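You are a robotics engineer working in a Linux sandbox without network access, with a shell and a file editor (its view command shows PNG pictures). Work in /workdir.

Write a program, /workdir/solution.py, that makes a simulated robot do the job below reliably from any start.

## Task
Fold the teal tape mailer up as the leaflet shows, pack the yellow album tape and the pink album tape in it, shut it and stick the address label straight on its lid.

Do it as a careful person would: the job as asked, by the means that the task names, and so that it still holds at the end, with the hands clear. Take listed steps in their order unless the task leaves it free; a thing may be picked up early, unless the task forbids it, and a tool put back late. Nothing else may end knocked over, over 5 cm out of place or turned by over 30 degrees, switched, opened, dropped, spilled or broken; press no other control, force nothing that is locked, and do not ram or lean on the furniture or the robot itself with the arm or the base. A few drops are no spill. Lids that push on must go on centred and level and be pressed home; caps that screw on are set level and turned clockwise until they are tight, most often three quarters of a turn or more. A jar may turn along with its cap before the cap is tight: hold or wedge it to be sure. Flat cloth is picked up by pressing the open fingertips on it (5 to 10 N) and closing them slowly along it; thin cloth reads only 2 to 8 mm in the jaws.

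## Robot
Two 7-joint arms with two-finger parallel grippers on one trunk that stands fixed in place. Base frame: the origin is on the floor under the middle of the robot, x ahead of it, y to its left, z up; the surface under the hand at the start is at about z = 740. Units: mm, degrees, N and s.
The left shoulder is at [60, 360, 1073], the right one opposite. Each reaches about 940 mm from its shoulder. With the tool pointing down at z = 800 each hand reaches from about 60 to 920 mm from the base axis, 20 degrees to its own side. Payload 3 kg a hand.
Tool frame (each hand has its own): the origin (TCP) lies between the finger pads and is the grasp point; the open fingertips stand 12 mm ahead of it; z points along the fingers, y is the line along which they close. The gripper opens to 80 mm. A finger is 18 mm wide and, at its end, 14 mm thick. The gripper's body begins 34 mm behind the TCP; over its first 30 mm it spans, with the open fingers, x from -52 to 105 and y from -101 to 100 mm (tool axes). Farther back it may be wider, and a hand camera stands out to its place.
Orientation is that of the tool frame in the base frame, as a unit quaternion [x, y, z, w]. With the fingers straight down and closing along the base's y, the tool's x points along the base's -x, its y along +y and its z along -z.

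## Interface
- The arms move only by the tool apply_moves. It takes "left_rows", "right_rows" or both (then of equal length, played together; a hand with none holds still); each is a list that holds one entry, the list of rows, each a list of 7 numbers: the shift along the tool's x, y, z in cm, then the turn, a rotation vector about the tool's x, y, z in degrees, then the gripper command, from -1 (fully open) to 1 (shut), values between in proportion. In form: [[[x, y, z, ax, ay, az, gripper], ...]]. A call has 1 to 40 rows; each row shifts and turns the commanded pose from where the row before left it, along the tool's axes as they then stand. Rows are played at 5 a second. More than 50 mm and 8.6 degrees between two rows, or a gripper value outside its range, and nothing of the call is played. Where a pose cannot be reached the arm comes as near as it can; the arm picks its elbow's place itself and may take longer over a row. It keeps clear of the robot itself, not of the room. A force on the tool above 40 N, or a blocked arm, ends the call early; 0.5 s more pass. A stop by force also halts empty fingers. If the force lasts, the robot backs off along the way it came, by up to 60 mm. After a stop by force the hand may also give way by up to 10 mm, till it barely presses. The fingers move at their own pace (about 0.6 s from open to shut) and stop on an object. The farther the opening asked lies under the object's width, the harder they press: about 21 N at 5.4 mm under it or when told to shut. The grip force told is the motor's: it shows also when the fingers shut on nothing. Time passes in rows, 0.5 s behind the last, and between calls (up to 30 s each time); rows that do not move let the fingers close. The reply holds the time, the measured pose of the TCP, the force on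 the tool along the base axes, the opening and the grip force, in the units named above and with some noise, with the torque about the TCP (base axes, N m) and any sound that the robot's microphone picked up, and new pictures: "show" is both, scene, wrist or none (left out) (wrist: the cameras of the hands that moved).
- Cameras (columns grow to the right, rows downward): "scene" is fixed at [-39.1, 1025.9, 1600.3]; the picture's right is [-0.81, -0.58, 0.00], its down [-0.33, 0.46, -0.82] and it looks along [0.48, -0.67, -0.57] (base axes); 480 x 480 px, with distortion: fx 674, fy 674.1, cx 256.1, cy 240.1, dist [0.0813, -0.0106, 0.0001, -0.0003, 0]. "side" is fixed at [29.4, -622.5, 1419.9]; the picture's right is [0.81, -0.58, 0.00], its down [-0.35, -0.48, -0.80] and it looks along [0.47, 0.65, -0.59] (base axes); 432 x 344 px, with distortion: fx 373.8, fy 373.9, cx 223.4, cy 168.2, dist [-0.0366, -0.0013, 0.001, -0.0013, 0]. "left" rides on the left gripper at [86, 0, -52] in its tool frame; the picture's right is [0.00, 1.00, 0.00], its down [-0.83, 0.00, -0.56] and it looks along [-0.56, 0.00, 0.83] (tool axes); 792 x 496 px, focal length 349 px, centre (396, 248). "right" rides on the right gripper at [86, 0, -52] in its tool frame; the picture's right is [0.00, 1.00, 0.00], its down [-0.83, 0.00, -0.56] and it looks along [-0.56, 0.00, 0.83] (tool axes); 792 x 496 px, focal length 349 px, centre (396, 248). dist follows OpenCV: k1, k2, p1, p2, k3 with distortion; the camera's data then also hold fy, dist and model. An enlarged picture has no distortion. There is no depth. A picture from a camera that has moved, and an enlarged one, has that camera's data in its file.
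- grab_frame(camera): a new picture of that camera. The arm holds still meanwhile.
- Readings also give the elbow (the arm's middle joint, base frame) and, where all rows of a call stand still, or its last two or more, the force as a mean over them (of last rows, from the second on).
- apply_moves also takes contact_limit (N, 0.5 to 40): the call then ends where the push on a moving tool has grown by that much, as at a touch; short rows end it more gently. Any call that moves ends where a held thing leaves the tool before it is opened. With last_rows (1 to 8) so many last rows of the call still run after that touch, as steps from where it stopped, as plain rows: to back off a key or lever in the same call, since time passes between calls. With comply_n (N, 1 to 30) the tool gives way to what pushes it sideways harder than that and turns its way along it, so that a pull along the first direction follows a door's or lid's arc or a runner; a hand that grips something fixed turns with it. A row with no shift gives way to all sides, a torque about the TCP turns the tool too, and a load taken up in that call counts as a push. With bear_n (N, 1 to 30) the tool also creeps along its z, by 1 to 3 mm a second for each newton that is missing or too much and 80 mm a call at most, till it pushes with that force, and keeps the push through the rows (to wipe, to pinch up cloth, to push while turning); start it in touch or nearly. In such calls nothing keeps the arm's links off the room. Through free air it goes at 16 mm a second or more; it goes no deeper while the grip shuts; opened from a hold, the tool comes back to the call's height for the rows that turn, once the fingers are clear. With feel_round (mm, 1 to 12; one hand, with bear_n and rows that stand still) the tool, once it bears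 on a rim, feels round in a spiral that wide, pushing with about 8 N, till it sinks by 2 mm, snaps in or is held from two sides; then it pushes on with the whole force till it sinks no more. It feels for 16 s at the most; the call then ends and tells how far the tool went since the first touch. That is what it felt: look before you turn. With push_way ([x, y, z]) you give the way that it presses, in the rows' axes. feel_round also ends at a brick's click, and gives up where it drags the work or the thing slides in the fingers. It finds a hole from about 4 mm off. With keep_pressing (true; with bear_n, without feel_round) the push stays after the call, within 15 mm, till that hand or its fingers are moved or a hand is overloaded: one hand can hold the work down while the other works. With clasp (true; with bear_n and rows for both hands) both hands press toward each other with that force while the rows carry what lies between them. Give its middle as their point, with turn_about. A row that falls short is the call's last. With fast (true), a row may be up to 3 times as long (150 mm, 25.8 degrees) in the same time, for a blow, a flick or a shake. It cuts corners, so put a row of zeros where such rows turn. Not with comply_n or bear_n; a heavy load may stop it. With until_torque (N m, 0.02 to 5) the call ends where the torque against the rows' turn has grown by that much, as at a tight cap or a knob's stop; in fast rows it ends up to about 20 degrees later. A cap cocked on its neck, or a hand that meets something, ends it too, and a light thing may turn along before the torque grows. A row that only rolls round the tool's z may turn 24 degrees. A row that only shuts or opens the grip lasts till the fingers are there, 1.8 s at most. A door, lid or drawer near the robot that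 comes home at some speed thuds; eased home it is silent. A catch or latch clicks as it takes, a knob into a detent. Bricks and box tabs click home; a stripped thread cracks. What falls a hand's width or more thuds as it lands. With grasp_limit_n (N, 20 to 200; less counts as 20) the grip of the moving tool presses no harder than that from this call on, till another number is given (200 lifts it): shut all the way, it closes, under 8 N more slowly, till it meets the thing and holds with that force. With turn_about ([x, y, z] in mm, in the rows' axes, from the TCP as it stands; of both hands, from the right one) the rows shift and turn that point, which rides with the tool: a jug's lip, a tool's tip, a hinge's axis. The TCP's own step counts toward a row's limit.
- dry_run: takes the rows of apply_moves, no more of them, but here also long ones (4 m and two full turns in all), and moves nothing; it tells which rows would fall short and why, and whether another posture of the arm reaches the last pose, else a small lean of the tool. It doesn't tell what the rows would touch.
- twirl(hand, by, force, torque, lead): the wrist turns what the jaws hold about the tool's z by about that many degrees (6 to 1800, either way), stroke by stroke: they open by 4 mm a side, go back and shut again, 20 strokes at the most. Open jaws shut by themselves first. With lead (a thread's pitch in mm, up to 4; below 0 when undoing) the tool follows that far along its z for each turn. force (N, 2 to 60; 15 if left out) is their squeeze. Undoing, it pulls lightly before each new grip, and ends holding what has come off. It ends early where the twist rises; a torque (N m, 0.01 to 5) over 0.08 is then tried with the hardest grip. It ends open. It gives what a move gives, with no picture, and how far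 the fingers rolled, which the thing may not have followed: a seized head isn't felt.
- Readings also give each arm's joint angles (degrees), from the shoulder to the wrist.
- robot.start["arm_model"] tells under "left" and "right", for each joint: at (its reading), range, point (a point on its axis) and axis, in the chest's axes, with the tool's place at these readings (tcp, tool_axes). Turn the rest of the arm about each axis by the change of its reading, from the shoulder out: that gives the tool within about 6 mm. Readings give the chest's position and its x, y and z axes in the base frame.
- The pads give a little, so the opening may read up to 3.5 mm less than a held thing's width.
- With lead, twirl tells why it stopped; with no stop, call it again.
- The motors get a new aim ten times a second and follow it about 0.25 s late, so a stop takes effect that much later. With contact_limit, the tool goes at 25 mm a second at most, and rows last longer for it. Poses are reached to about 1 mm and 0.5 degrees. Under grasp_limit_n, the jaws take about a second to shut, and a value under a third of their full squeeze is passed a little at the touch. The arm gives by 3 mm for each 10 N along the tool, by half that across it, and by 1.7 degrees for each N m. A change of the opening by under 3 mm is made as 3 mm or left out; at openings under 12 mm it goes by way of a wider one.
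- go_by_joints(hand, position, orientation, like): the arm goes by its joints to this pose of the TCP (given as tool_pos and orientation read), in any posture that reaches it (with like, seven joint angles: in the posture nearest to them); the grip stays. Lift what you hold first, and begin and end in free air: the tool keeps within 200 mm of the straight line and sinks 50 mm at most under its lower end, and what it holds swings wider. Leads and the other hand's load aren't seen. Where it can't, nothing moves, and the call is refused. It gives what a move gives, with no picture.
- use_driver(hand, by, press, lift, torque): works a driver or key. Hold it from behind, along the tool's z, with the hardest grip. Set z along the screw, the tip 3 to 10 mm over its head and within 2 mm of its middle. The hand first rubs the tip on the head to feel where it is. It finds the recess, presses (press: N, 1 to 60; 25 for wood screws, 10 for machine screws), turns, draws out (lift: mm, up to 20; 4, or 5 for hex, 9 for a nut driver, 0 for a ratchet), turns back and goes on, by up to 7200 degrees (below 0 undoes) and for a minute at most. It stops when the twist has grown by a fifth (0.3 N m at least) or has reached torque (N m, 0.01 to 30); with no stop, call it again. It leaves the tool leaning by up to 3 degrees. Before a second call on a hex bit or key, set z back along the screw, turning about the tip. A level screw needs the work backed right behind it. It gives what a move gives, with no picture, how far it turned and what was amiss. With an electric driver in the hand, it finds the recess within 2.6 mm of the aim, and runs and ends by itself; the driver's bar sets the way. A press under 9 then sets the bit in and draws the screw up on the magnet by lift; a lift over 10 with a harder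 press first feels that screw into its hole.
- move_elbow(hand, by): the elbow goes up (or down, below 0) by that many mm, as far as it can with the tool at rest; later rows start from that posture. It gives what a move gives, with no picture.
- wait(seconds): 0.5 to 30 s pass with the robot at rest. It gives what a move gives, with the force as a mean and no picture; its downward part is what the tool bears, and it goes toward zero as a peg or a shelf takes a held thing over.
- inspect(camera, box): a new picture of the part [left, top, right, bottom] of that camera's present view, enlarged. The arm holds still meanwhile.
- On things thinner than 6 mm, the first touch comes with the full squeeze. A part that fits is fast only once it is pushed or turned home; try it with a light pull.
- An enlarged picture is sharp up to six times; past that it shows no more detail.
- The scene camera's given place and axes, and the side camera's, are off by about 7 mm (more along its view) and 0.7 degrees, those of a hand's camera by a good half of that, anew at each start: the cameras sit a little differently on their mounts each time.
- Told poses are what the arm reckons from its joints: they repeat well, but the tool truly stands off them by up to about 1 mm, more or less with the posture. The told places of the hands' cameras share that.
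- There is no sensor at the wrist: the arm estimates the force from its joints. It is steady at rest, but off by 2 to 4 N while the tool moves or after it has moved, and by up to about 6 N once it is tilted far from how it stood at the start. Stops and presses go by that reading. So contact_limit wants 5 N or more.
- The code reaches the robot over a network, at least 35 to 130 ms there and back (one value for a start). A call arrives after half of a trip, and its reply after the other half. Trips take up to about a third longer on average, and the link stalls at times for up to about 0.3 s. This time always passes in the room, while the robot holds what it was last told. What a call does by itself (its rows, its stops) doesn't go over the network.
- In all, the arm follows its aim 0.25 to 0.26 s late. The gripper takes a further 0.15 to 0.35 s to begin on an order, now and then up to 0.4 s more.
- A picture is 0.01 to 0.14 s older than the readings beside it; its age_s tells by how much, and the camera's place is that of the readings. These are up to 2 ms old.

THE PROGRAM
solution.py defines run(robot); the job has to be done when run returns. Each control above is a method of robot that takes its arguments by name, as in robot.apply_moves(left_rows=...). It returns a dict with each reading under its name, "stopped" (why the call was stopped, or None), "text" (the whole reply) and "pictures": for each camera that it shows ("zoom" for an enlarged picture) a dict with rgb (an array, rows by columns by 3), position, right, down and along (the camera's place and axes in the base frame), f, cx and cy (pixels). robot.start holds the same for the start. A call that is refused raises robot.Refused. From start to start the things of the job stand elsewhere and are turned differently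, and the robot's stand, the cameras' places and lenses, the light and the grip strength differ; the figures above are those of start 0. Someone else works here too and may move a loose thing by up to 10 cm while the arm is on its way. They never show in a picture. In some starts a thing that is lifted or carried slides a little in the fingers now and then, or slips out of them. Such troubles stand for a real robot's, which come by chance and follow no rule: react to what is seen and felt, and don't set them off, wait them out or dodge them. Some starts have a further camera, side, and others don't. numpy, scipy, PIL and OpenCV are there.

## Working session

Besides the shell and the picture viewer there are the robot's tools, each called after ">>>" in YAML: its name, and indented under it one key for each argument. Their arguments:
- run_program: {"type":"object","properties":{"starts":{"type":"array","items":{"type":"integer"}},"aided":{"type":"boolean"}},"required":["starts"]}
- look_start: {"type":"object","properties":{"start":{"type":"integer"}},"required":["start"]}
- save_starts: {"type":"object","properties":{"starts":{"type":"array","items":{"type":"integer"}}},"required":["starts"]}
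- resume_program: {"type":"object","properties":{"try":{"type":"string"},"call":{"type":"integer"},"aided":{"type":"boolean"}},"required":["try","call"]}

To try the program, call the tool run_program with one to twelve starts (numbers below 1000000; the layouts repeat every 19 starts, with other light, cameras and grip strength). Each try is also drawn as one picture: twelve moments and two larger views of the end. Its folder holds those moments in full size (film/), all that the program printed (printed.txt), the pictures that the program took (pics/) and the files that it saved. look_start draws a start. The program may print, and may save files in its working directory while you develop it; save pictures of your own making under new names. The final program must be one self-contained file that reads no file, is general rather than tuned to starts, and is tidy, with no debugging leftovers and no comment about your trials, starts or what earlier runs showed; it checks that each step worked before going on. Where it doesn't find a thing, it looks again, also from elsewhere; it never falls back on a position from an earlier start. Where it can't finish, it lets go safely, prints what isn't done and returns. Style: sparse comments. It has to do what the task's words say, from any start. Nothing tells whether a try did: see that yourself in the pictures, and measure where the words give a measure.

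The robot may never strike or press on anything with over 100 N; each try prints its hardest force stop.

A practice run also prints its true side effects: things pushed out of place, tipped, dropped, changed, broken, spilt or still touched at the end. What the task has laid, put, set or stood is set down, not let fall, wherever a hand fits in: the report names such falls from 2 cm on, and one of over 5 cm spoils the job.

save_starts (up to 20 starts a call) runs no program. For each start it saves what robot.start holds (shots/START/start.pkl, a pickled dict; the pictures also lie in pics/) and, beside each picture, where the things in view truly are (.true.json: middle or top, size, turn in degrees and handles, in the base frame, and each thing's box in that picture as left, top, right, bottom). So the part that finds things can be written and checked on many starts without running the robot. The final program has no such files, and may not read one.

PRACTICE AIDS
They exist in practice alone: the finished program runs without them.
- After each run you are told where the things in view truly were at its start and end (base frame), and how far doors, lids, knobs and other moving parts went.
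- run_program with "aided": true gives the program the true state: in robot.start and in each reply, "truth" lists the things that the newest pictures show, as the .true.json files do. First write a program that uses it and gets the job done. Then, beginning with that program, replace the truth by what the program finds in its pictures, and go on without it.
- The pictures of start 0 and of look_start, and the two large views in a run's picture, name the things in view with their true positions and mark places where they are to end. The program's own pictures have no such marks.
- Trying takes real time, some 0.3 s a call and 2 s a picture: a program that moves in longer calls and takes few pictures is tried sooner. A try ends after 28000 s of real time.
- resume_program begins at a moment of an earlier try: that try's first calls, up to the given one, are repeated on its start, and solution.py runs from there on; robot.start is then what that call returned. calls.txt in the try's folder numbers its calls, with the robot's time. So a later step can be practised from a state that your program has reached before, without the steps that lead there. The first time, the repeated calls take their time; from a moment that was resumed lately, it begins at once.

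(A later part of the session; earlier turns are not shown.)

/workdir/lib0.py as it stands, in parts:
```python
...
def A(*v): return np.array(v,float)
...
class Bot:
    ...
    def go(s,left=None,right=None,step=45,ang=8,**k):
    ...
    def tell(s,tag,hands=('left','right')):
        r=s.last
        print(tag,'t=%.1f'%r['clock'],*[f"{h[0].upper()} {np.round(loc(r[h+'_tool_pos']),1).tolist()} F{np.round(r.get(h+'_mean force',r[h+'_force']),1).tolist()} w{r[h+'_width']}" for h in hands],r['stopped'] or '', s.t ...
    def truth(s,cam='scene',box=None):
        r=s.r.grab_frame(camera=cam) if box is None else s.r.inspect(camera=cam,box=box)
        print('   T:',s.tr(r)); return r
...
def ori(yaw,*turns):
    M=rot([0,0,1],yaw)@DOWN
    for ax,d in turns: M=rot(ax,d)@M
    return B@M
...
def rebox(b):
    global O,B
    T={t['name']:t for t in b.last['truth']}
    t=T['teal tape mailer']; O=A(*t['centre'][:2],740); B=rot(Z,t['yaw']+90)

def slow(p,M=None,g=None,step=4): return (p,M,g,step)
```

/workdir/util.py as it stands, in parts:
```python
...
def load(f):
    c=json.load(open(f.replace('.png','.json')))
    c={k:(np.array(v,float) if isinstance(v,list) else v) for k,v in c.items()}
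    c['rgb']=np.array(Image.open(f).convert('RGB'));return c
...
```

View /workdir/v/a.png

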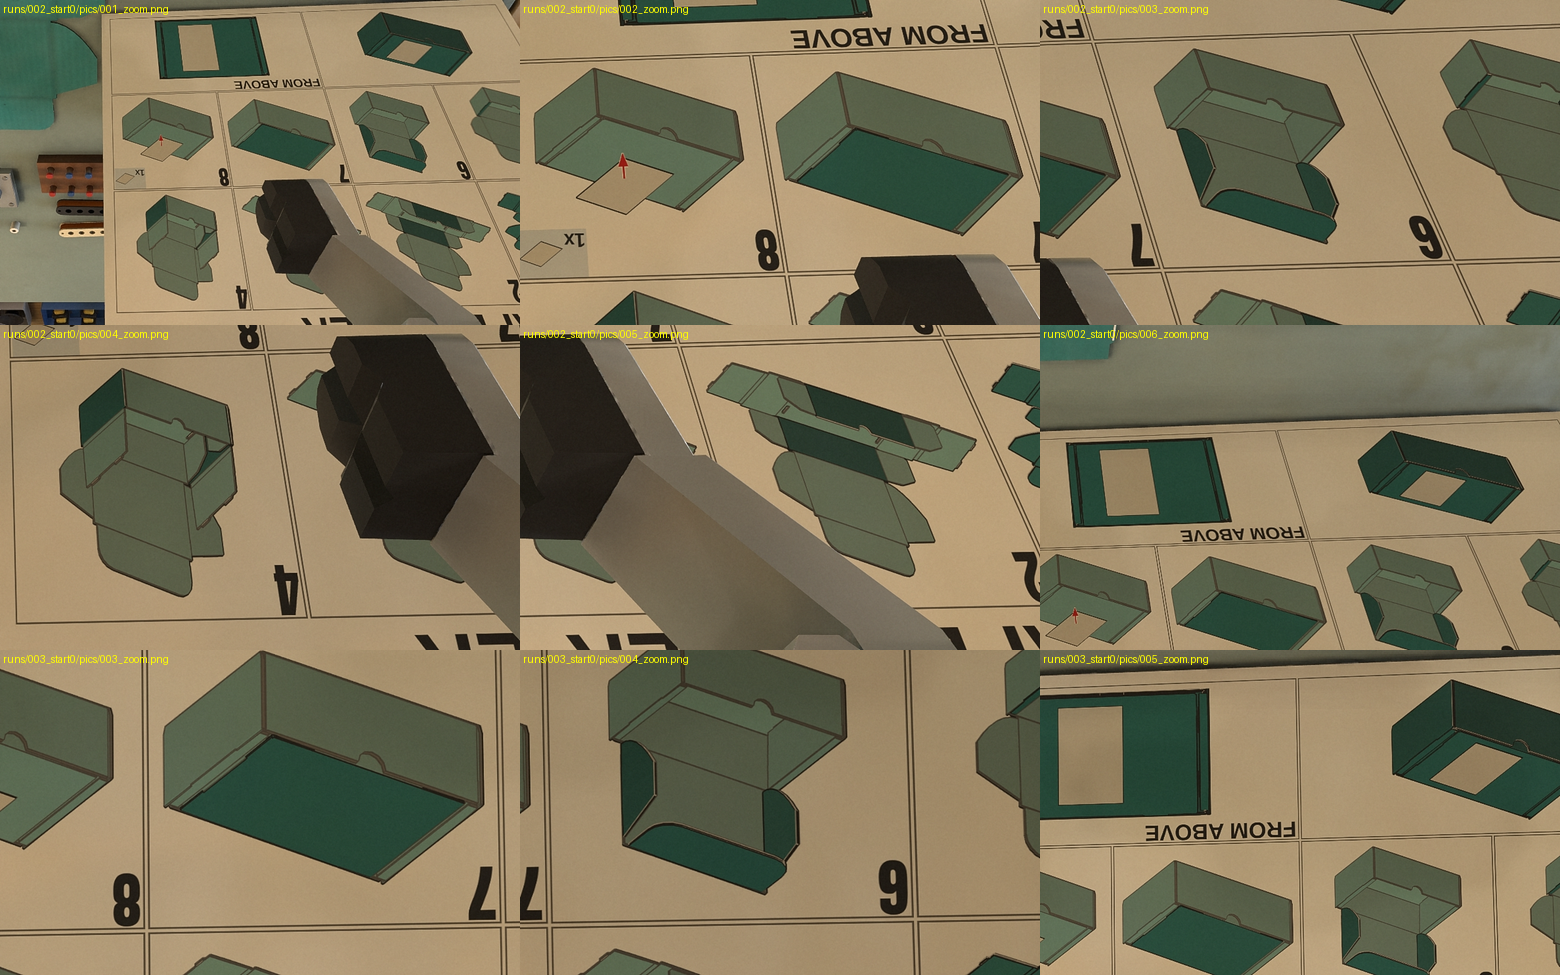

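```bash
cd /workdir; cat > lay.py <<'E'
import json,glob,numpy as np,cv2
def things(s):
    T={}
    for f in glob.glob(f'shots/{s}/pics/*.true.json'):
        for t in json.load(open(f))['things']: T[t['name']]=t
    return T
half=[(-117.5,0),(-117.5,85.5),(-115.5,113),(-100,137),(-60,137),(-58,88),(-58,150),(-51,216),(51,216),(58,150),(58,88),(60,137),(100,137),(115.5,113),(117,80),(140,115),(165,129),(203,129),(221,78),(227,73),(275,73),(282.5,60),(282.5,0)]
OUT=np.array(half+[(u,-v) for u,v in half[::-1]])
def R2(a): a=np.radians(a); return np.array([[np.cos(a),-np.sin(a)],[np.sin(a),np.cos(a)]])
if __name__=='__main__':
    names=set()
    W,H=400,300;sc=0.3
    M=np.full((H*5,W*4,3),255,np.uint8)
    for s in range(19):
        T=things(s); names|=set(T)
        im=np.full((H,W,3),255,np.uint8)
        px=lambda P:np.array([[W/2-y*sc,H-(x-100)*sc] for x,y in P],np.int32)
        b=T['teal tape mailer']
        cv2.fillPoly(im,[px(OUT@R2(b['yaw']+90).T+b['centre'][:2])],(130,130,0))
        for n,t in T.items():
            if 'size' in t and 'centre' in t and 'teal' not in n:
                a,c=t['size'][:2]
                if t['tilt']==90: c=t['size'][2]
                P=np.array([[-a,-c],[a,-c],[a,c],[-a,c]])/2@R2(t['yaw']).T+t['centre'][:2]
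                cv2.polylines(im,[px(P)],True,(0,0,200) if 'label' in n else (0,0,0))
        k=[n for n in T if 'leaflet' in n and 'mailer' not in n]
        if k:
            xe=T[k[0]]['centre'][0]-411; cv2.polylines(im,[px([(xe,-660),(xe,660)])],False,(200,0,0))
        cv2.polylines(im,[px([(100,0),(130,0)])],False,(200,0,0))
        cv2.putText(im,f"{s} box {b['centre'][:2]} {b['yaw']+90}",(3,14),0,0.45,(0,0,0)); cv2.rectangle(im,(0,0),(W-1,H-1),(150,150,150))
        M[s//4*H:s//4*H+H,s%4*W:s%4*W+W]=im
    cv2.imwrite('v/lay.png',M); print(names)
E
python3 lay.py
```

```text
{'teal tape mailer right front ear', 'teal tape mailer inside', 'preamp tube', 'teal tape mailer left back ear', 'teal tape mailer left outer wall', 'rectifier tube', 'teal tape mailer right outer wall', 'power tube', 'tape holder', 'pickup leaflet', 'teal tape mailer front wall', 'teal tape mailer left front ear', 'teal tape mailer right wall top', 'teal tape mailer left wall top', 'yellow album tape', 'teal tape mailer back wall', 'teal tape mailer right lid wing', 'address label', 'teal tape mailer right inner wall', 'teal tape mailer lid', 'tube block', 'label feeder', 'teal tape mailer tuck flap', 'teal tape mailer', 'pink album tape', 'teal tape mailer left lid wing', 'mailer leaflet', 'teal tape mailer left inner wall', 'teal tape mailer right back ear', 'red pole magnet', 'blue pole magnet'}
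```

View /workdir/v/lay.png

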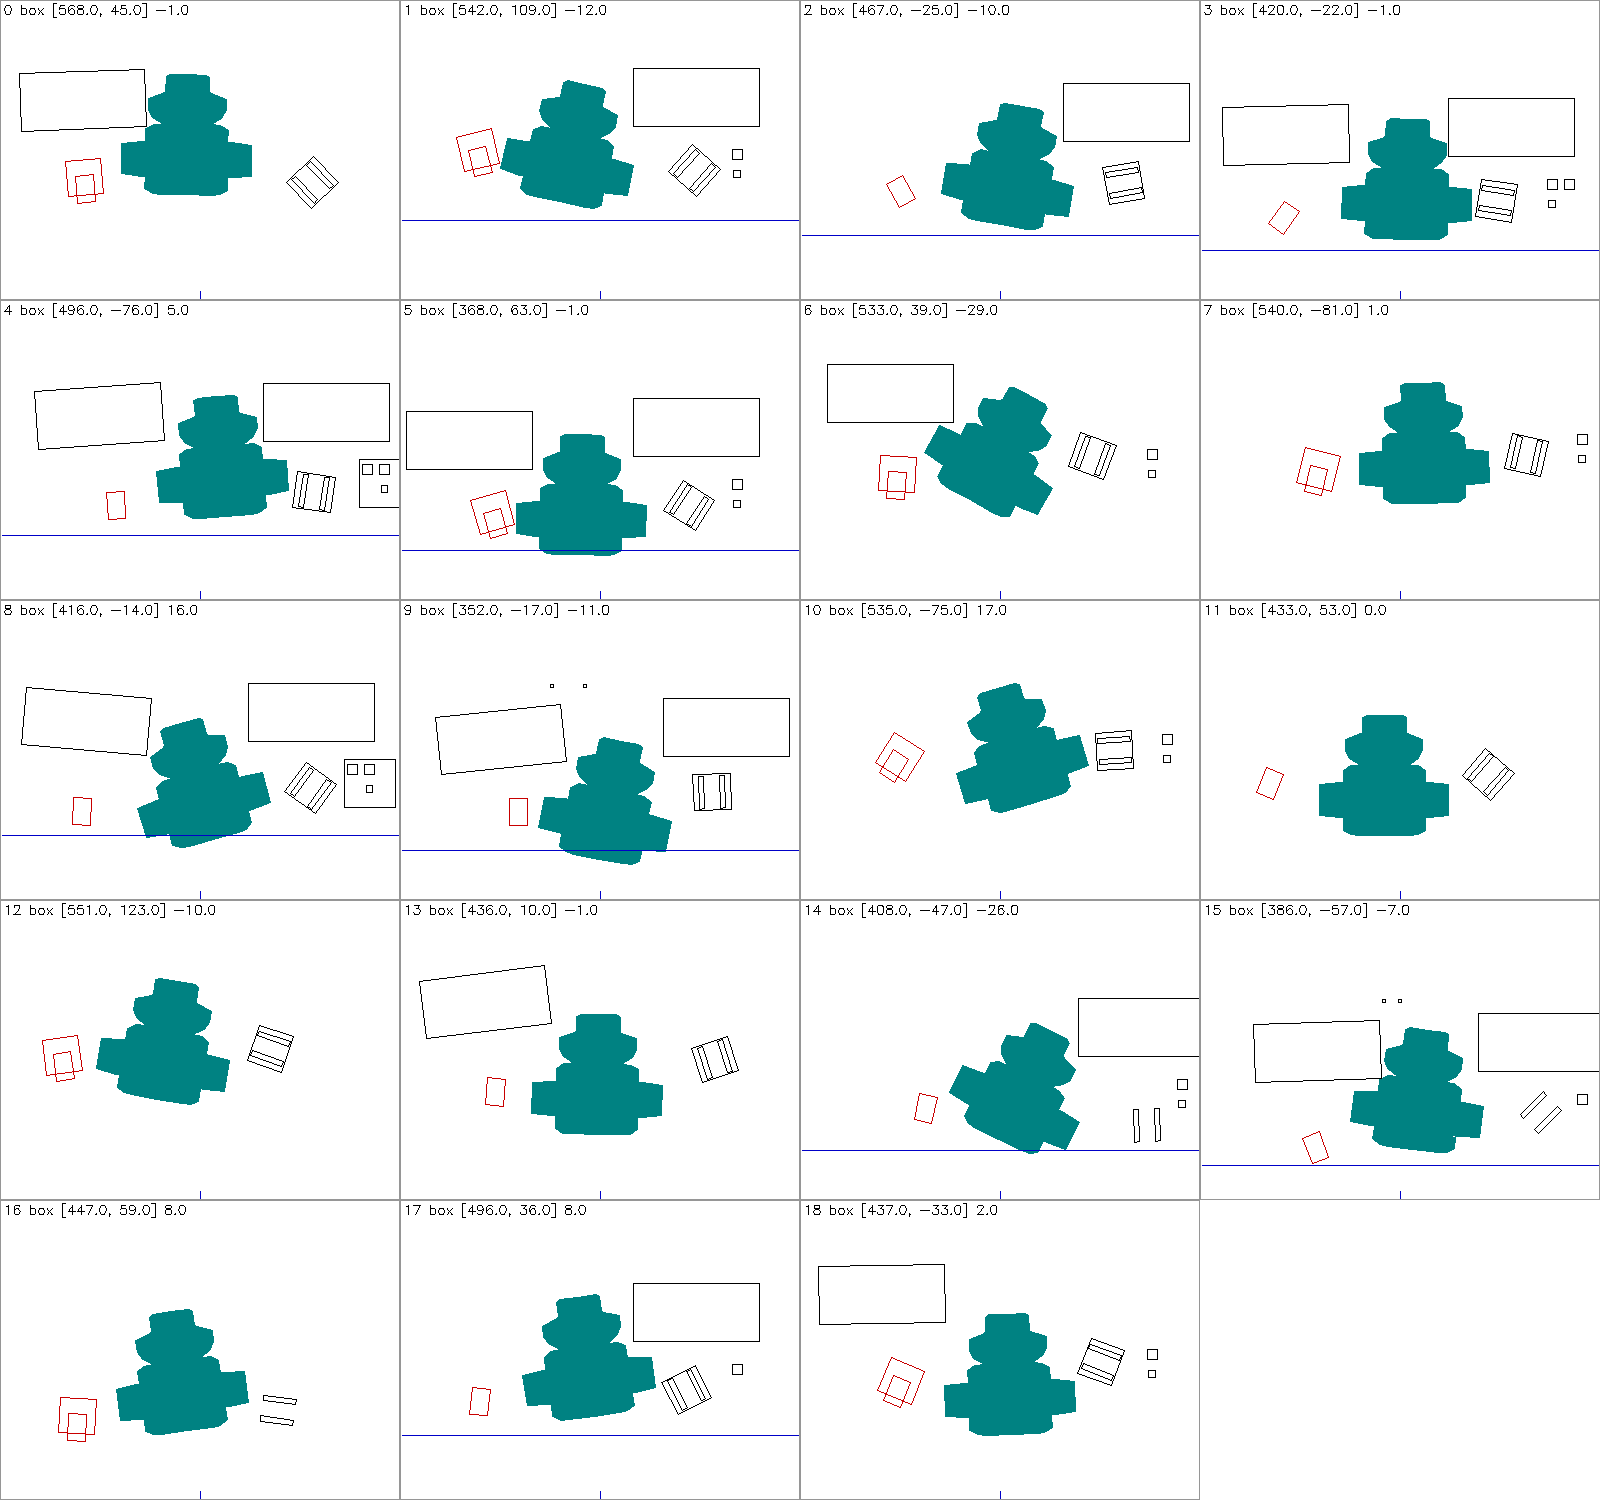

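```bash
cd /workdir; cat >> lib0.py <<'E'

def tipc(w,side):
    return A(0,0,12) if side==0 else A(0,side*(w/2+7),12)
def finger(w,side):
    lo,hi=((-14-w/2,14+w/2) if side==0 else sorted((side*w/2,side*(w/2+14))))
    return np.array([[x,y,z] for x in(-9,9) for y in(lo,hi) for z in(12,)])
def lay(M,q,n,w=0,side=0):
    """TCP such that the fingertip's middle lies over q and the tip touches the plane through q with normal n."""
    c=tipc(w,side); h=(-(finger(w,side)-c)@M.T@n).max()
    return q+h*n-M@c
def V(u,v,z): return B@A(u,v,z)
def sd(M,d): return 1 if (M@Y)@d>0 else -1
E
cat lib0.py > solution.py; cat >> solution.py <<'E'
def run(robot):
    b=Bot(robot); H=['right']; rebox(b)
    def P(a,r=45,L=25):
        t=np.radians(a); M=ori(90,(Y,-L)); n=V(-np.sin(t),0,-np.cos(t))
        return (lay(M,W(-56.5-r*np.cos(t),-72,1.4+r*np.sin(t))+1.4*n,n,80,sd(M,V(-1,0,0))),M)
    for a in (135,155,170,180):
        b.go(right=[P(x) for x in list(range(60,a,12))+[a]],step=10); b.tell('a%d'%a)
        if a==180:
            b.go(right=[slow(b.c['right'][0]-A(0,0,4))]); b.tell('press'); b.truth()
        b.go(right=[P(x) for x in range(a-20,55,-20)]+[P(58)],step=20); b.tell('  back',H)
    b.last=robot.wait(seconds=10); b.tell('  wait',H)
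    def N(a,r=45,L=10):
        t=np.radians(a); M=ori(90,(Y,L)); n=-V(-np.sin(t),0,-np.cos(t))
        return (lay(M,W(-56.5-r*np.cos(t),-72,1.4+r*np.sin(t))+1.4*n,n,80,sd(M,V(1,0,0))),M)
    for a in (75,60,45,25):
        b.go(right=[N(x) for x in list(range(105,a,-15))+[a]],step=12); b.tell('n%d'%a)
        b.go(right=[N(100)],step=25); b.tell('  back',H)
E
```

```text
(no output)
```

>>> resume_program:
  try: "012_start0"
  call: 21
  aided: true

```text
start 0: the program crashed; ended at 56 s after 5 calls; force stops 1, the hardest at 44 N; side effects: tape mailer is still touched; tape mailer front is still touched; picture: runs/014_start0/film.png
truly, at the start (base frame, mm): teal tape mailer middle [568.0, 45.0, 741.0], turned -91.0 degrees; yellow album tape middle [468.0, -349.0, 783.0], turned -136.0 degrees; teal tape mailer inside top [572.0, 45.0, 743.0], turned -91.0 degrees; pink album tape middle [516.0, -400.0, 783.0], turned -136.0 degrees; address label middle [470.0, 382.0, 815.0], turned -85.0 degrees; teal tape mailer left wall top middle [572.0, 198.0, 741.0], turned to 0.0 degrees (shut 90.0, open 0.0); teal tape mailer left outer wall middle [571.0, 164.0, 741.0], turned to -0.0 degrees (shut 90.0, open 0.0); teal tape mailer left inner wall middle [573.0, 231.0, 741.0], turned to 0.0 degrees (shut 90.0, open 0.0); teal tape mailer left back ear middle [657.0, 153.0, 741.0], turned to 0.0 degrees (shut 90.0, open 0.0); teal tape mailer left front ear middle [485.0, 156.0, 741.0], turned to -0.0 degrees (shut 90.0, open 0.0); tape holder middle [492.0, -375.0, 751.0], turned -136.0 degrees; teal tape mailer left lid wing middle [744.0, 140.0, 741.0], turned to 0.0 degrees (shut 90.0, open 0.0); mailer leaflet middle [766.0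, 390.0, 873.0], turned -88.0 degrees; teal tape mailer back wall middle [656.0, 43.0, 741.0], turned to -0.0 degrees (shut 90.0, open 0.0); label feeder middle [508.0, 385.0, 777.0], turned -85.0 degrees; teal tape mailer front wall middle [482.0, 47.0, 741.0], turned to 0.0 degrees (shut 90.0, open 0.0)
truly, at the end (base frame, mm): teal tape mailer middle [469.0, 43.0, 741.0], turned -85.0 degrees; yellow album tape middle [468.0, -349.0, 783.0], turned -136.0 degrees; teal tape mailer inside top [473.0, 44.0, 743.0], turned -85.0 degrees; pink album tape middle [516.0, -400.0, 783.0], turned -136.0 degrees; address label middle [470.0, 382.0, 815.0], turned -85.0 degrees; teal tape mailer left outer wall middle [460.0, 162.0, 742.0], turned to 0.0 degrees (shut 90.0, open 0.0); teal tape mailer right front ear middle [441.0, -69.0, 763.0], turned to -5.5 degrees (shut 90.0, open 0.0); teal tape mailer right outer wall middle [479.0, -75.0, 742.0], turned to 0.1 degrees (shut 90.0, open 0.0); teal tape mailer left front ear middle [424.0, 150.0, 763.0], turned to -5.5 degrees (shut 90.0, open 0.0); teal tape mailer left back ear middle [546.0, 160.0, 742.0], turned to 0.0 degrees (shut 90.0, open 0.0); teal tape mailer front wall middle [435.0, 41.0, 762.0], turned to 137.3 degrees (shut 90.0, open 0.0); teal tape mailer back wall middle [556.0, 50.0, 742.0], turned to 0.0 degrees (shut 90.0, open 0.0); teal tape mailer left wall top middle [457.0, 196.0, 742.0], turned to -0.0 degrees (shut 90.0, open 0.0); teal tape mailer right wall top middle [482.0, -109.0, 742.0], turned to -0.0 degrees (shut 90.0, open 0.0); teal tape mailer right back ear middle [563.0, -59.0, 742.0], turned to 0.1 degrees (shut 90.0, open 0.0); teal tape mailer left inner wall middle [454.0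, 229.0, 742.0], turned to -0.0 degrees (shut 90.0, open 0.0)
truly, parts that move: teal tape mailer left wall top turns from 90 (shut) to 0 (open) degrees: 0 at the start, 0 to 0 on the way, -0 at the end; teal tape mailer left outer wall turns from 90 (shut) to 0 (open) degrees: -0 at the start, -0 to 0.1 on the way, 0 at the end; teal tape mailer left inner wall turns from 90 (shut) to 0 (open) degrees: 0 at the start, 0 to 0 on the way, -0 at the end; teal tape mailer left back ear turns from 90 (shut) to 0 (open) degrees: 0 at the start, 0 to 0.1 on the way, 0 at the end; teal tape mailer left front ear turns from 90 (shut) to 0 (open) degrees: -0 at the start, -8.5 to -0 on the way, -5.5 at the end; teal tape mailer left lid wing turns from 90 (shut) to 0 (open) degrees: 0 at the start, 0 to 0 on the way, 0 at the end; teal tape mailer back wall turns from 90 (shut) to 0 (open) degrees: -0 at the start, -0 to -0 on the way, 0 at the end; teal tape mailer front wall turns from 90 (shut) to 0 (open) degrees: 0 at the start, 0 to 139.9 on the way, 137.3 at the end
a135 t=46.2 L [25.3, 60.7, 15.2] F[3.3, -2.0, 22.1] w0.0 R [5.1, -70.3, 70.1] F[-12.9, -2.6, 7.5] w79.9  box[465.0, 43.0, 741.0] -87.0 tilt0 fw=127
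  back t=47.6 R [-49.9, -71.8, 65.4] F[0.7, 0.5, 0.4] w79.9  box[465.0, 43.0, 741.0] -87.0 tilt0 fw=64
a155 t=51.0 L [26.5, 61.2, 15.2] F[10.2, -0.3, 22.1] w0.0 R [12.7, -69.4, 60.4] F[-22.4, -6.2, 18.0] w79.2  box[466.0, 43.0, 741.0] -87.0 tilt0 rfe=-8 lfe=-8 fw=140
  back t=52.5 R [-49.9, -71.9, 66.2] F[0.7, 0.9, 0.3] w79.9  box[466.0, 43.0, 741.0] -87.0 tilt0 rfe=-1 fw=71 lfe=-1
STOP t=56.4 L [28.1, 61.7, 15.8] F[-0.2, 0.4, 4.2] w0.0 R [15.2, -69.9, 60.6] F[-0.1, -1.2, 5.4] w79.8 stopped in row 17 (right hand): the force on the tool passed its limit at 44 N (the readings are from after the stop) (hand on the other arm); the commanded pose is now the measured one box[469.0, 43.0, 741.0] -85.0 tilt0 rfe=-6 lfe=-5 fw=137
Traceback (most recent call last):
  File "solution.py", line 98, in run
    b.go(right=[P(x) for x in list(range(60,a,12))+[a]],step=10); b.tell('a%d'%a)
    ~~~~^^^^^^^^^^^^^^^^^^^^^^^^^^^^^^^^^^^^^^^^^^^^^^^^^^^^^^^^
  File "solution.py", line 46, in go
    if s.last['stopped']: s.tell('STOP'); s.sync(*rr); assert 'contact_limit' in k; break
                                                              ^^^^^^^^^^^^^^^^^^^^
AssertionError
```

```bash
cd /workdir; python3 - <<'E'
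s=open('solution.py').read()
s=s.replace("    def P(a,r=45,L=25):","    b.c['left']=(b.c['left'][0]-A(0,0,7),b.c['left'][1])\n    b.go(left=[(W(25,60,25),ori(-179)),(W(35,80,25),),slow(W(35,80,6))],step=15); b.tell('press'); rebox(b)\n    def P(a,r=45,L=25):")
s=s.replace("-72,1.4","-77,1.4")
open('solution.py','w').write(s)
E
```

```text
(no output)
```

>>> resume_program:
  try: "012_start0"
  call: 21
  aided: true

```text
start 0: the program crashed; ended at 45 s after 1 calls; force stops 1, the hardest at 40 N; side effects: none; picture: runs/015_start0/film.png
truly, at the start (base frame, mm): teal tape mailer middle [568.0, 45.0, 741.0], turned -91.0 degrees; yellow album tape middle [468.0, -349.0, 783.0], turned -136.0 degrees; teal tape mailer inside top [572.0, 45.0, 743.0], turned -91.0 degrees; pink album tape middle [516.0, -400.0, 783.0], turned -136.0 degrees; address label middle [470.0, 382.0, 815.0], turned -85.0 degrees; teal tape mailer left wall top middle [572.0, 198.0, 741.0], turned to 0.0 degrees (shut 90.0, open 0.0); teal tape mailer left outer wall middle [571.0, 164.0, 741.0], turned to -0.0 degrees (shut 90.0, open 0.0); teal tape mailer left inner wall middle [573.0, 231.0, 741.0], turned to 0.0 degrees (shut 90.0, open 0.0); teal tape mailer left back ear middle [657.0, 153.0, 741.0], turned to 0.0 degrees (shut 90.0, open 0.0); teal tape mailer left front ear middle [485.0, 156.0, 741.0], turned to -0.0 degrees (shut 90.0, open 0.0); tape holder middle [492.0, -375.0, 751.0], turned -136.0 degrees; teal tape mailer left lid wing middle [744.0, 140.0, 741.0], turned to 0.0 degrees (shut 90.0, open 0.0); mailer leaflet middle [766.0, 390.0, 873.0], turned -88.0 degrees; teal tape mailer back wall middle [656.0, 43.0, 741.0], turned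 to -0.0 degrees (shut 90.0, open 0.0); label feeder middle [508.0, 385.0, 777.0], turned -85.0 degrees; teal tape mailer front wall middle [482.0, 47.0, 741.0], turned to 0.0 degrees (shut 90.0, open 0.0)
truly, at the end (base frame, mm): teal tape mailer middle [462.0, 43.0, 742.0], turned -88.0 degrees; yellow album tape middle [468.0, -349.0, 783.0], turned -136.0 degrees; teal tape mailer inside top [466.0, 43.0, 743.0], turned -88.0 degrees; pink album tape middle [516.0, -400.0, 783.0], turned -136.0 degrees; address label middle [470.0, 382.0, 815.0], turned -85.0 degrees; teal tape mailer right front ear middle [394.0, -69.0, 766.0], turned to 0.0 degrees (shut 90.0, open 0.0); teal tape mailer left outer wall middle [458.0, 162.0, 742.0], turned to 0.0 degrees (shut 90.0, open 0.0); teal tape mailer left back ear middle [544.0, 157.0, 742.0], turned to 0.0 degrees (shut 90.0, open 0.0); teal tape mailer front wall middle [389.0, 40.0, 767.0], turned to 56.3 degrees (shut 90.0, open 0.0); teal tape mailer left wall top middle [456.0, 196.0, 742.0], turned to -0.0 degrees (shut 90.0, open 0.0); teal tape mailer back wall middle [549.0, 47.0, 741.0], turned to -0.0 degrees (shut 90.0, open 0.0); teal tape mailer right outer wall middle [467.0, -76.0, 742.0], turned to 0.0 degrees (shut 90.0, open 0.0); teal tape mailer left inner wall middle [455.0, 229.0, 742.0], turned to -0.0 degrees (shut 90.0, open 0.0); teal tape mailer left front ear middle [385.0, 150.0, 766.0], turned to 0.0 degrees (shut 90.0, open 0.0); teal tape mailer right wall top middle [468.0, -109.0, 742.0], turned to -0.0 degrees (shut 90.0, open 0.0); teal tape mailer left lid wing middle [631.0, 150.0, 742.0], turned to 0.0 degrees (shut 90.0, open 0.0)
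truly, parts that move: teal tape mailer left wall top turns from 90 (shut) to 0 (open) degrees: 0 at the start, 0 to 0 on the way, -0 at the end; teal tape mailer left outer wall turns from 90 (shut) to 0 (open) degrees: -0 at the start, -0 to -0 on the way, 0 at the end; teal tape mailer left inner wall turns from 90 (shut) to 0 (open) degrees: 0 at the start, 0 to 0 on the way, -0 at the end; teal tape mailer left back ear turns from 90 (shut) to 0 (open) degrees: 0 at the start, 0 to 0 on the way, 0 at the end; teal tape mailer left front ear turns from 90 (shut) to 0 (open) degrees: -0 at the start, -0 to -0 on the way, 0 at the end; teal tape mailer left lid wing turns from 90 (shut) to 0 (open) degrees: 0 at the start, 0 to 0 on the way, 0 at the end; teal tape mailer back wall turns from 90 (shut) to 0 (open) degrees: -0 at the start, -0 to -0 on the way, -0 at the end; teal tape mailer front wall turns from 90 (shut) to 0 (open) degrees: 0 at the start, 0 to 56.4 on the way, 56.3 at the end
STOP t=44.7 L [32.8, 81.9, 15.5] F[-0.1, 0.5, 2.0] w9.9 R [-79.3, -69.9, 55.7] F[1.4, 2.2, 0.8] w79.9 stopped in row 8 (left hand): the force on the tool passed its limit at 40 N (the readings are from after the stop); the commanded pose is now the measured one box[462.0, 43.0, 742.0] -88.0 tilt0 fw=56
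Traceback (most recent call last):
  File "solution.py", line 95, in run
    b.go(left=[(W(25,60,25),ori(-179)),(W(35,80,25),),slow(W(35,80,6))],step=15); b.tell('press'); rebox(b)
    ~~~~^^^^^^^^^^^^^^^^^^^^^^^^^^^^^^^^^^^^^^^^^^^^^^^^^^^^^^^^^^^^^^^^^^^^^^^^
  File "solution.py", line 46, in go
    if s.last['stopped']: s.tell('STOP'); s.sync(*rr); assert 'contact_limit' in k; break
                                                              ^^^^^^^^^^^^^^^^^^^^
AssertionError
```

```bash
cd /workdir; cat runs/014_start0/calls.txt | tail -8; python3 - <<'E'
s=open('solution.py').read()
s=s.replace("A(0,0,7)","A(0,0,9.1)").replace("W(35,80,6)","W(35,80,7.5)")
open('solution.py','w').write(s)
E
```

```text
19 38.4 s apply_moves
20 40.1 s apply_moves
21 42.7 s wait
22 46.2 s apply_moves
23 47.6 s apply_moves
24 51.0 s apply_moves
25 52.5 s apply_moves
26 56.4 s apply_moves
```

>>> resume_program:
  try: "012_start0"
  call: 21
  aided: true

```text
start 0: the program ran to its end; ended at 91 s after 20 calls; force stops 0; side effects: tape mailer is still touched; tape mailer left side is still touched; picture: runs/016_start0/film.png
truly, at the start (base frame, mm): teal tape mailer middle [568.0, 45.0, 741.0], turned -91.0 degrees; yellow album tape middle [468.0, -349.0, 783.0], turned -136.0 degrees; teal tape mailer inside top [572.0, 45.0, 743.0], turned -91.0 degrees; pink album tape middle [516.0, -400.0, 783.0], turned -136.0 degrees; address label middle [470.0, 382.0, 815.0], turned -85.0 degrees; teal tape mailer left wall top middle [572.0, 198.0, 741.0], turned to 0.0 degrees (shut 90.0, open 0.0); teal tape mailer left outer wall middle [571.0, 164.0, 741.0], turned to -0.0 degrees (shut 90.0, open 0.0); teal tape mailer left inner wall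 middle [573.0, 231.0, 741.0], turned to 0.0 degrees (shut 90.0, open 0.0); teal tape mailer left back ear middle [657.0, 153.0, 741.0], turned to 0.0 degrees (shut 90.0, open 0.0); teal tape mailer left front ear middle [485.0, 156.0, 741.0], turned to -0.0 degrees (shut 90.0, open 0.0); tape holder middle [492.0, -375.0, 751.0], turned -136.0 degrees; teal tape mailer left lid wing middle [744.0, 140.0, 741.0], turned to 0.0 degrees (shut 90.0, open 0.0); mailer leaflet middle [766.0, 390.0, 873.0], turned -88.0 degrees; teal tape mailer back wall middle [656.0, 43.0, 741.0], turned to -0.0 degrees (shut 90.0, open 0.0); label feeder middle [508.0, 385.0, 777.0], turned -85.0 degrees; teal tape mailer front wall middle [482.0, 47.0, 741.0], turned to 0.0 degrees (shut 90.0, open 0.0)
truly, at the end (base frame, mm): teal tape mailer middle [455.0, 42.0, 742.0], turned -92.0 degrees; yellow album tape middle [468.0, -349.0, 783.0], turned -136.0 degrees; teal tape mailer inside top [459.0, 42.0, 743.0], turned -92.0 degrees; pink album tape middle [516.0, -400.0, 783.0], turned -136.0 degrees; address label middle [470.0, 382.0, 815.0], turned -85.0 degrees; teal tape mailer right front ear middle [379.0, -65.0, 766.0], turned to -12.1 degrees (shut 90.0, open 0.0); teal tape mailer left outer wall middle [459.0, 161.0, 742.0], turned to 0.2 degrees (shut 90.0, open 0.0); teal tape mailer left back ear middle [544.0, 150.0, 742.0], turned to 0.5 degrees (shut 90.0, open 0.0); teal tape mailer left wall top middle [460.0, 195.0, 742.0], turned to 0.2 degrees (shut 90.0, open 0.0); teal tape mailer front wall middle [387.0, 44.0, 769.0], turned to 65.9 degrees (shut 90.0, open 0.0); teal tape mailer back wall middle [543.0, 40.0, 742.0], turned to 0.0 degrees (shut 90.0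, open 0.0); teal tape mailer right outer wall middle [452.0, -77.0, 742.0], turned to 0.7 degrees (shut 90.0, open 0.0); teal tape mailer left inner wall middle [461.0, 228.0, 742.0], turned to 0.1 degrees (shut 90.0, open 0.0); teal tape mailer left front ear middle [386.0, 154.0, 766.0], turned to -12.1 degrees (shut 90.0, open 0.0); teal tape mailer right wall top middle [451.0, -111.0, 742.0], turned to -0.0 degrees (shut 90.0, open 0.0); teal tape mailer left lid wing middle [631.0, 136.0, 742.0], turned to 0.4 degrees (shut 90.0, open 0.0)
truly, parts that move: teal tape mailer left wall top turns from 90 (shut) to 0 (open) degrees: 0 at the start, 0 to 0.2 on the way, 0.2 at the end; teal tape mailer left outer wall turns from 90 (shut) to 0 (open) degrees: -0 at the start, -1.2 to 0.3 on the way, 0.2 at the end; teal tape mailer left inner wall turns from 90 (shut) to 0 (open) degrees: 0 at the start, 0 to 0.1 on the way, 0.1 at the end; teal tape mailer left back ear turns from 90 (shut) to 0 (open) degrees: 0 at the start, 0 to 0.5 on the way, 0.5 at the end; teal tape mailer left front ear turns from 90 (shut) to 0 (open) degrees: -0 at the start, -78.6 to -0 on the way, -12.1 at the end; teal tape mailer left lid wing turns from 90 (shut) to 0 (open) degrees: 0 at the start, 0 to 0.4 on the way, 0.4 at the end; teal tape mailer back wall turns from 90 (shut) to 0 (open) degrees: -0 at the start, -0 to 3.8 on the way, 0 at the end; teal tape mailer front wall turns from 90 (shut) to 0 (open) degrees: 0 at the start, 0 to 161.4 on the way, 65.9 at the end
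 [-49.8, -76.3, 66.5] F[0.7, -0.8, -1.4] w79.9  box[467.0, 41.0, 741.0] -86.0 tilt0 fw=64
a155 t=53.3 L [34.7, 80.6, 15.4] F[-0.3, 0.7, 19.9] w0.0 R [19.0, -76.3, 58.3] F[-6.1, -1.3, 14.5] w79.7  box[468.0, 41.0, 741.0] -85.0 tilt0 rfe=-14 lfe=-14 fw=143
  back t=54.9 R [-50.0, -76.5, 66.4] F[-0.1, 1.2, -0.1] w79.9  box[468.0, 41.0, 741.0] -85.0 tilt0 rfe=-4 fw=71 lfe=-4
a170 t=58.9 L [34.7, 80.6, 15.4] F[-0.1, 0.7, 19.7] w0.0 R [21.8, -75.6, 52.3] F[-6.0, -0.7, 25.2] w79.0  box[468.0, 41.0, 741.0] -85.0 tilt0 rfe=-36 lfe=-36 fw=150
  back t=60.6 R [-50.3, -76.7, 66.3] F[0.1, 0.0, -0.3] w79.9  box[468.0, 41.0, 741.0] -85.0 tilt0 rfe=-19 fw=78 lfe=-19
a180 t=64.6 L [34.7, 80.6, 15.4] F[-0.1, 0.9, 19.3] w0.0 R [24.3, -76.5, 44.8] F[-6.0, -3.0, 23.6] w78.8  box[468.0, 41.0, 741.0] -85.0 tilt0 rfe=-72 lfe=-72 fw=160
press t=65.3 L [34.7, 80.6, 15.4] F[-0.1, 1.1, 19.9] w0.0 R [24.4, -76.5, 43.9] F[-6.3, -5.2, 31.3] w78.1  box[468.0, 41.0, 741.0] -85.0 tilt0 rfe=-78 lfe=-78 fw=161
   T: box[468.0, 41.0, 741.0] -85.0 tilt0 rfe=-79 lfe=-79 fw=161
  back t=67.3 R [-50.3, -76.2, 65.6] F[0.3, -0.4, -1.2] w79.9  box[468.0, 41.0, 741.0] -85.0 tilt0 rfe=-38 fw=87 lfe=-38
  wait t=77.9 R [-50.2, -76.3, 65.6] F[0.3, -0.4, -1.2] w79.9  box[468.0, 41.0, 741.0] -85.0 tilt0 rfe=-38 fw=87 lfe=-38
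n75 t=80.3 L [34.2, 79.7, 16.2] F[-0.8, 0.4, 21.0] w0.0 R [-102.6, -76.5, 68.5] F[6.1, -0.1, 1.5] w79.9  box[465.0, 41.0, 743.0] -87.0 tilt2 rfe=-37 fw=73 bw=2 lfe=-39
  back t=81.0 R [-85.3, -76.5, 63.6] F[-1.6, -1.1, -0.8] w79.9  box[465.0, 41.0, 741.0] -87.0 tilt0 rfe=-37 fw=81 lfe=-38
n60 t=83.0 L [32.8, 78.4, 16.5] F[-5.0, -3.8, 24.2] w0.0 R [-112.2, -76.1, 69.4] F[11.1, -3.3, 10.4] w79.9  box[462.0, 40.0, 745.0] -88.0 tilt3 rfe=-37 fw=65 bw=3 lfe=-39 row=1
  back t=83.9 R [-85.1, -76.4, 64.2] F[-1.4, -1.9, 0.2] w79.9  box[461.0, 40.0, 741.0] -88.0 tilt0 rfe=-37 fw=81 row=1 lfe=-37
n45 t=86.3 L [31.7, 78.0, 18.0] F[-9.7, -4.0, 28.8] w0.0 R [-121.5, -75.3, 68.4] F[14.6, -2.6, 23.6] w79.9  box[458.0, 40.0, 746.0] -89.0 tilt4 low=-1 rfe=-32 fw=60 bw=4 lfe=-39 row=1
  back t=87.2 R [-85.6, -76.7, 64.4] F[-1.7, -0.3, 0.7] w79.9  box[457.0, 41.0, 742.0] -91.0 tilt0 rfe=-19 fw=73 row=1 lfe=-19
n25 t=90.2 L [32.8, 79.4, 15.1] F[-7.3, -1.0, 21.0] w0.0 R [-140.7, -76.6, 44.5] F[-0.3, -0.9, -0.3] w79.9  box[455.0, 42.0, 741.0] -92.0 tilt0 rfe=-3 fw=33 lfe=-3 row=1
  back t=91.3 R [-84.9, -76.8, 64.9] F[-0.5, -0.9, -1.7] w79.9  box[455.0, 42.0, 742.0] -92.0 tilt0 rfe=-12 fw=66 row=1 lfe=-12
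```

```bash
cd /workdir; cat lib0.py > solution.py; cat >> solution.py <<'E'
def run(robot):
    b=Bot(robot); H=['right']; rebox(b)
    b.c['left']=(b.c['left'][0]-A(0,0,9.1),b.c['left'][1])
    b.go(left=[(W(25,60,25),ori(-179)),(W(35,80,25),),slow(W(35,80,7.5))],step=15); rebox(b)
    def P(a,r=45,L=25):
        t=np.radians(a); M=ori(90,(Y,-L)); n=V(-np.sin(t),0,-np.cos(t))
        return (lay(M,W(-56.5-r*np.cos(t),-77,1.4+r*np.sin(t))+1.4*n,n,80,sd(M,V(-1,0,0))),M)
    for a,T in ((120,0),(120,0),(120,10),(120,0),(135,0),(135,10)):
        b.go(right=[P(x) for x in list(range(60,a,15))+[a]],step=15); b.tell('a%d'%a,H)
        if T: b.last=robot.wait(seconds=T); b.tell('  held',H)
        b.go(right=[P(x) for x in range(a-20,55,-20)]+[P(58)],step=20); b.tell('  back',H)
    b.go(left=[(W(35,80,25),),(W(20,0,25),),slow(W(20,0,7.5))],right=[(b.c['right'][0]+A(-10,0,70),),(W(-20,-232,120),ori(90),1),(W(-20,-232,25),),slow(W(-20,-232,13.5))],step=25); rebox(b); b.tell('at')
    b.go(right=[(W(-20,-230,13.2),ori(90)),(W(-20,-223,13.2),)],step=2); b.tell('push')
    def E(a,r=126):
        t=np.radians(a); return (W(-20,-88-r*np.cos(t)-9,13.2+r*np.sin(t)),)
    for a in (3,6,10,15,20,30,45):
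        b.go(right=[E(a)],step=5); b.tell('e%d'%a,H)
    b.truth('right')
E
```

```text
(no output)
```

>>> resume_program:
  try: "012_start0"
  call: 21
  aided: true

```text
start 0: the program ran to its end; ended at 102 s after 25 calls; force stops 0; side effects: tape mailer is still touched; picture: runs/017_start0/film.png
truly, at the start (base frame, mm): teal tape mailer middle [568.0, 45.0, 741.0], turned -91.0 degrees; yellow album tape middle [468.0, -349.0, 783.0], turned -136.0 degrees; teal tape mailer inside top [572.0, 45.0, 743.0], turned -91.0 degrees; pink album tape middle [516.0, -400.0, 783.0], turned -136.0 degrees; address label middle [470.0, 382.0, 815.0], turned -85.0 degrees; teal tape mailer left wall top middle [572.0, 198.0, 741.0], turned to 0.0 degrees (shut 90.0, open 0.0); teal tape mailer left outer wall middle [571.0, 164.0, 741.0], turned to -0.0 degrees (shut 90.0, open 0.0); teal tape mailer left inner wall middle [573.0, 231.0, 741.0], turned to 0.0 degrees (shut 90.0, open 0.0); teal tape mailer left back ear middle [657.0, 153.0, 741.0], turned to 0.0 degrees (shut 90.0, open 0.0); teal tape mailer left front ear middle [485.0, 156.0, 741.0], turned to -0.0 degrees (shut 90.0, open 0.0); tape holder middle [492.0, -375.0, 751.0], turned -136.0 degrees; teal tape mailer left lid wing middle [744.0, 140.0, 741.0], turned to 0.0 degrees (shut 90.0, open 0.0); mailer leaflet middle [766.0, 390.0, 873.0], turned -88.0 degrees; teal tape mailer back wall middle [656.0, 43.0, 741.0], turned to -0.0 degrees (shut 90.0, open 0.0); label feeder middle [508.0, 385.0, 777.0], turned -85.0 degrees; teal tape mailer front wall middle [482.0, 47.0, 741.0], turned to 0.0 degrees (shut 90.0, open 0.0)
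truly, at the end (base frame, mm): teal tape mailer middle [470.0, 40.0, 741.0], turned -84.0 degrees; yellow album tape middle [468.0, -349.0, 783.0], turned -136.0 degrees; teal tape mailer inside top [474.0, 40.0, 743.0], turned -84.0 degrees; pink album tape middle [516.0, -400.0, 783.0], turned -136.0 degrees; address label middle [470.0, 382.0, 815.0], turned -85.0 degrees; teal tape mailer back wall middle [557.0, 49.0, 741.0], turned to 0.0 degrees (shut 90.0, open 0.0); teal tape mailer front wall middle [405.0, 32.0, 770.0], turned to 71.9 degrees (shut 90.0, open 0.0); teal tape mailer right inner wall middle [491.0, -145.0, 742.0], turned to 0.3 degrees (shut 90.0, open 0.0); teal tape mailer right wall top middle [487.0, -112.0, 742.0], turned to 0.3 degrees (shut 90.0, open 0.0); teal tape mailer right front ear middle [417.0, -77.0, 769.0], turned to 0.0 degrees (shut 90.0, open 0.0); teal tape mailer left outer wall middle [457.0, 158.0, 742.0], turned to 0.0 degrees (shut 90.0, open 0.0); teal tape mailer right outer wall middle [484.0, -79.0, 742.0], turned to 0.0 degrees (shut 90.0, open 0.0); teal tape mailer left back ear middle [543.0, 158.0, 742.0], turned to 0.5 degrees (shut 90.0, open 0.0); teal tape mailer left front ear middle [393.0, 141.0, 769.0], turned to 0.0 degrees (shut 90.0, open 0.0); teal tape mailer right back ear middle [568.0, -60.0, 742.0], turned to 0.0 degrees (shut 90.0, open 0.0); teal tape mailer left wall top middle [453.0, 191.0, 742.0], turned to 0.0 degrees (shut 90.0, open 0.0)
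truly, parts that move: teal tape mailer left wall top turns from 90 (shut) to 0 (open) degrees: 0 at the start, 0 to 0 on the way, 0 at the end; teal tape mailer left outer wall turns from 90 (shut) to 0 (open) degrees: -0 at the start, -0 to -0 on the way, 0 at the end; teal tape mailer left inner wall turns from 90 (shut) to 0 (open) degrees: 0 at the start, 0 to 0 on the way, -0 at the end; teal tape mailer left back ear turns from 90 (shut) to 0 (open) degrees: 0 at the start, 0 to 0.5 on the way, 0.5 at the end; teal tape mailer left front ear turns from 90 (shut) to 0 (open) degrees: -0 at the start, -0 to -0 on the way, 0 at the end; teal tape mailer left lid wing turns from 90 (shut) to 0 (open) degrees: 0 at the start, 0 to 0.5 on the way, 0.5 at the end; teal tape mailer back wall turns from 90 (shut) to 0 (open) degrees: -0 at the start, -0 to -0 on the way, 0 at the end; teal tape mailer front wall turns from 90 (shut) to 0 (open) degrees: 0 at the start, 0 to 123 on the way, 71.9 at the end
120 t=47.0 R [-2.1, -76.9, 74.0] F[-2.0, -0.2, 0.5] w79.9  box[467.0, 41.0, 741.0] -86.0 tilt0 fw=112
  back t=48.4 R [-49.7, -76.7, 66.2] F[0.7, 1.0, 1.3] w79.9  box[467.0, 41.0, 741.0] -86.0 tilt0 fw=58
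a120 t=49.9 R [-1.9, -77.1, 73.5] F[-1.6, -1.6, -0.7] w79.9  box[468.0, 41.0, 741.0] -85.0 tilt0 fw=111
  back t=51.3 R [-49.9, -76.6, 65.4] F[0.9, -0.1, -0.7] w79.9  box[468.0, 41.0, 741.0] -85.0 tilt0 fw=59
a120 t=52.8 R [-2.4, -76.7, 73.8] F[-2.5, 1.0, 2.1] w79.9  box[469.0, 40.0, 741.0] -84.0 tilt0 fw=108
  held t=63.4 R [-2.5, -76.7, 73.8] F[-1.8, 1.0, 1.8] w79.9  box[469.0, 40.0, 741.0] -84.0 tilt0 fw=108
  back t=64.7 R [-50.1, -76.3, 65.9] F[-1.1, -0.4, -0.3] w79.9  box[469.0, 40.0, 741.0] -84.0 tilt0 fw=61
a120 t=66.3 R [-1.5, -77.2, 73.6] F[-0.9, 0.0, 0.2] w79.9  box[470.0, 40.0, 741.0] -84.0 tilt0 fw=108
  back t=67.6 R [-49.8, -76.7, 65.8] F[0.3, -0.3, -0.5] w79.9  box[470.0, 40.0, 741.0] -84.0 tilt0 fw=61
a135 t=69.4 R [9.2, -76.6, 67.4] F[-2.6, 1.2, 2.8] w79.9  box[470.0, 40.0, 741.0] -84.0 tilt0 fw=123
  back t=70.8 R [-49.8, -76.3, 66.2] F[1.2, -0.4, -0.4] w79.9  box[470.0, 40.0, 741.0] -84.0 tilt0 fw=64
a135 t=72.5 R [9.1, -76.6, 67.4] F[-1.7, -0.5, 3.8] w79.9  box[470.0, 40.0, 741.0] -84.0 tilt0 fw=123
  held t=83.1 R [9.2, -76.7, 67.4] F[-1.6, -0.6, 3.6] w79.9  box[470.0, 40.0, 741.0] -84.0 tilt0 fw=123
  back t=84.4 R [-51.0, -76.6, 66.7] F[0.4, 0.1, -1.0] w79.9  box[470.0, 40.0, 741.0] -84.0 tilt0 fw=72
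at t=88.4 L [12.3, 3.7, 15.2] F[-6.2, 3.3, 24.2] w0.0 R [-43.7, -225.6, 15.3] F[-2.3, 1.2, 2.6] w0.0  box[470.0, 40.0, 741.0] -84.0 tilt0 fw=72
push t=92.1 L [12.5, 3.6, 15.2] F[-5.7, 3.7, 24.4] w0.0 R [-21.1, -227.0, 14.5] F[0.9, -8.9, -1.6] w0.0  box[470.0, 40.0, 741.0] -84.0 tilt0 fw=72
e3 t=93.1 R [-21.0, -223.1, 21.5] F[0.4, 0.5, -1.9] w0.0  box[470.0, 40.0, 741.0] -84.0 tilt0 fw=72
e6 t=94.0 R [-20.7, -222.2, 27.7] F[0.0, 0.1, -1.0] w0.0  box[470.0, 40.0, 741.0] -84.0 tilt0 fw=72
e10 t=95.0 R [-20.4, -221.6, 36.7] F[0.3, -0.7, -0.1] w0.0  box[470.0, 40.0, 741.0] -84.0 tilt0 fw=72
e15 t=96.2 R [-21.7, -218.6, 47.3] F[0.7, -0.3, -1.0] w0.0  box[470.0, 40.0, 741.0] -84.0 tilt0 fw=72
e20 t=97.3 R [-21.1, -215.6, 58.3] F[0.2, -1.3, 0.0] w0.0  box[470.0, 40.0, 741.0] -84.0 tilt0 fw=72
e30 t=98.9 R [-21.1, -205.6, 78.0] F[-0.4, -0.9, -0.7] w0.0  box[470.0, 40.0, 741.0] -84.0 tilt0 fw=72
e45 t=101.6 R [-20.8, -185.3, 103.4] F[2.0, -1.2, -0.5] w0.0  box[470.0, 40.0, 741.0] -84.0 tilt0 fw=72
   T: box[470.0, 40.0, 741.0] -84.0 tilt0 fw=72
```

```bash
cd /workdir; head -14 runs/017*/printed.txt
```

```text
a120 t=47.0 R [-2.1, -76.9, 74.0] F[-2.0, -0.2, 0.5] w79.9  box[467.0, 41.0, 741.0] -86.0 tilt0 fw=112
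  back t=48.4 R [-49.7, -76.7, 66.2] F[0.7, 1.0, 1.3] w79.9  box[467.0, 41.0, 741.0] -86.0 tilt0 fw=58
a120 t=49.9 R [-1.9, -77.1, 73.5] F[-1.6, -1.6, -0.7] w79.9  box[468.0, 41.0, 741.0] -85.0 tilt0 fw=111
  back t=51.3 R [-49.9, -76.6, 65.4] F[0.9, -0.1, -0.7] w79.9  box[468.0, 41.0, 741.0] -85.0 tilt0 fw=59
a120 t=52.8 R [-2.4, -76.7, 73.8] F[-2.5, 1.0, 2.1] w79.9  box[469.0, 40.0, 741.0] -84.0 tilt0 fw=108
  held t=63.4 R [-2.5, -76.7, 73.8] F[-1.8, 1.0, 1.8] w79.9  box[469.0, 40.0, 741.0] -84.0 tilt0 fw=108
  back t=64.7 R [-50.1, -76.3, 65.9] F[-1.1, -0.4, -0.3] w79.9  box[469.0, 40.0, 741.0] -84.0 tilt0 fw=61
a120 t=66.3 R [-1.5, -77.2, 73.6] F[-0.9, 0.0, 0.2] w79.9  box[470.0, 40.0, 741.0] -84.0 tilt0 fw=108
  back t=67.6 R [-49.8, -76.7, 65.8] F[0.3, -0.3, -0.5] w79.9  box[470.0, 40.0, 741.0] -84.0 tilt0 fw=61
a135 t=69.4 R [9.2, -76.6, 67.4] F[-2.6, 1.2, 2.8] w79.9  box[470.0, 40.0, 741.0] -84.0 tilt0 fw=123
  back t=70.8 R [-49.8, -76.3, 66.2] F[1.2, -0.4, -0.4] w79.9  box[470.0, 40.0, 741.0] -84.0 tilt0 fw=64
a135 t=72.5 R [9.1, -76.6, 67.4] F[-1.7, -0.5, 3.8] w79.9  box[470.0, 40.0, 741.0] -84.0 tilt0 fw=123
  held t=83.1 R [9.2, -76.7, 67.4] F[-1.6, -0.6, 3.6] w79.9  box[470.0, 40.0, 741.0] -84.0 tilt0 fw=123
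  back t=84.4 R [-51.0, -76.6, 66.7] F[0.4, 0.1, -1.0] w79.9  box[470.0, 40.0, 741.0] -84.0 tilt0 fw=72
```

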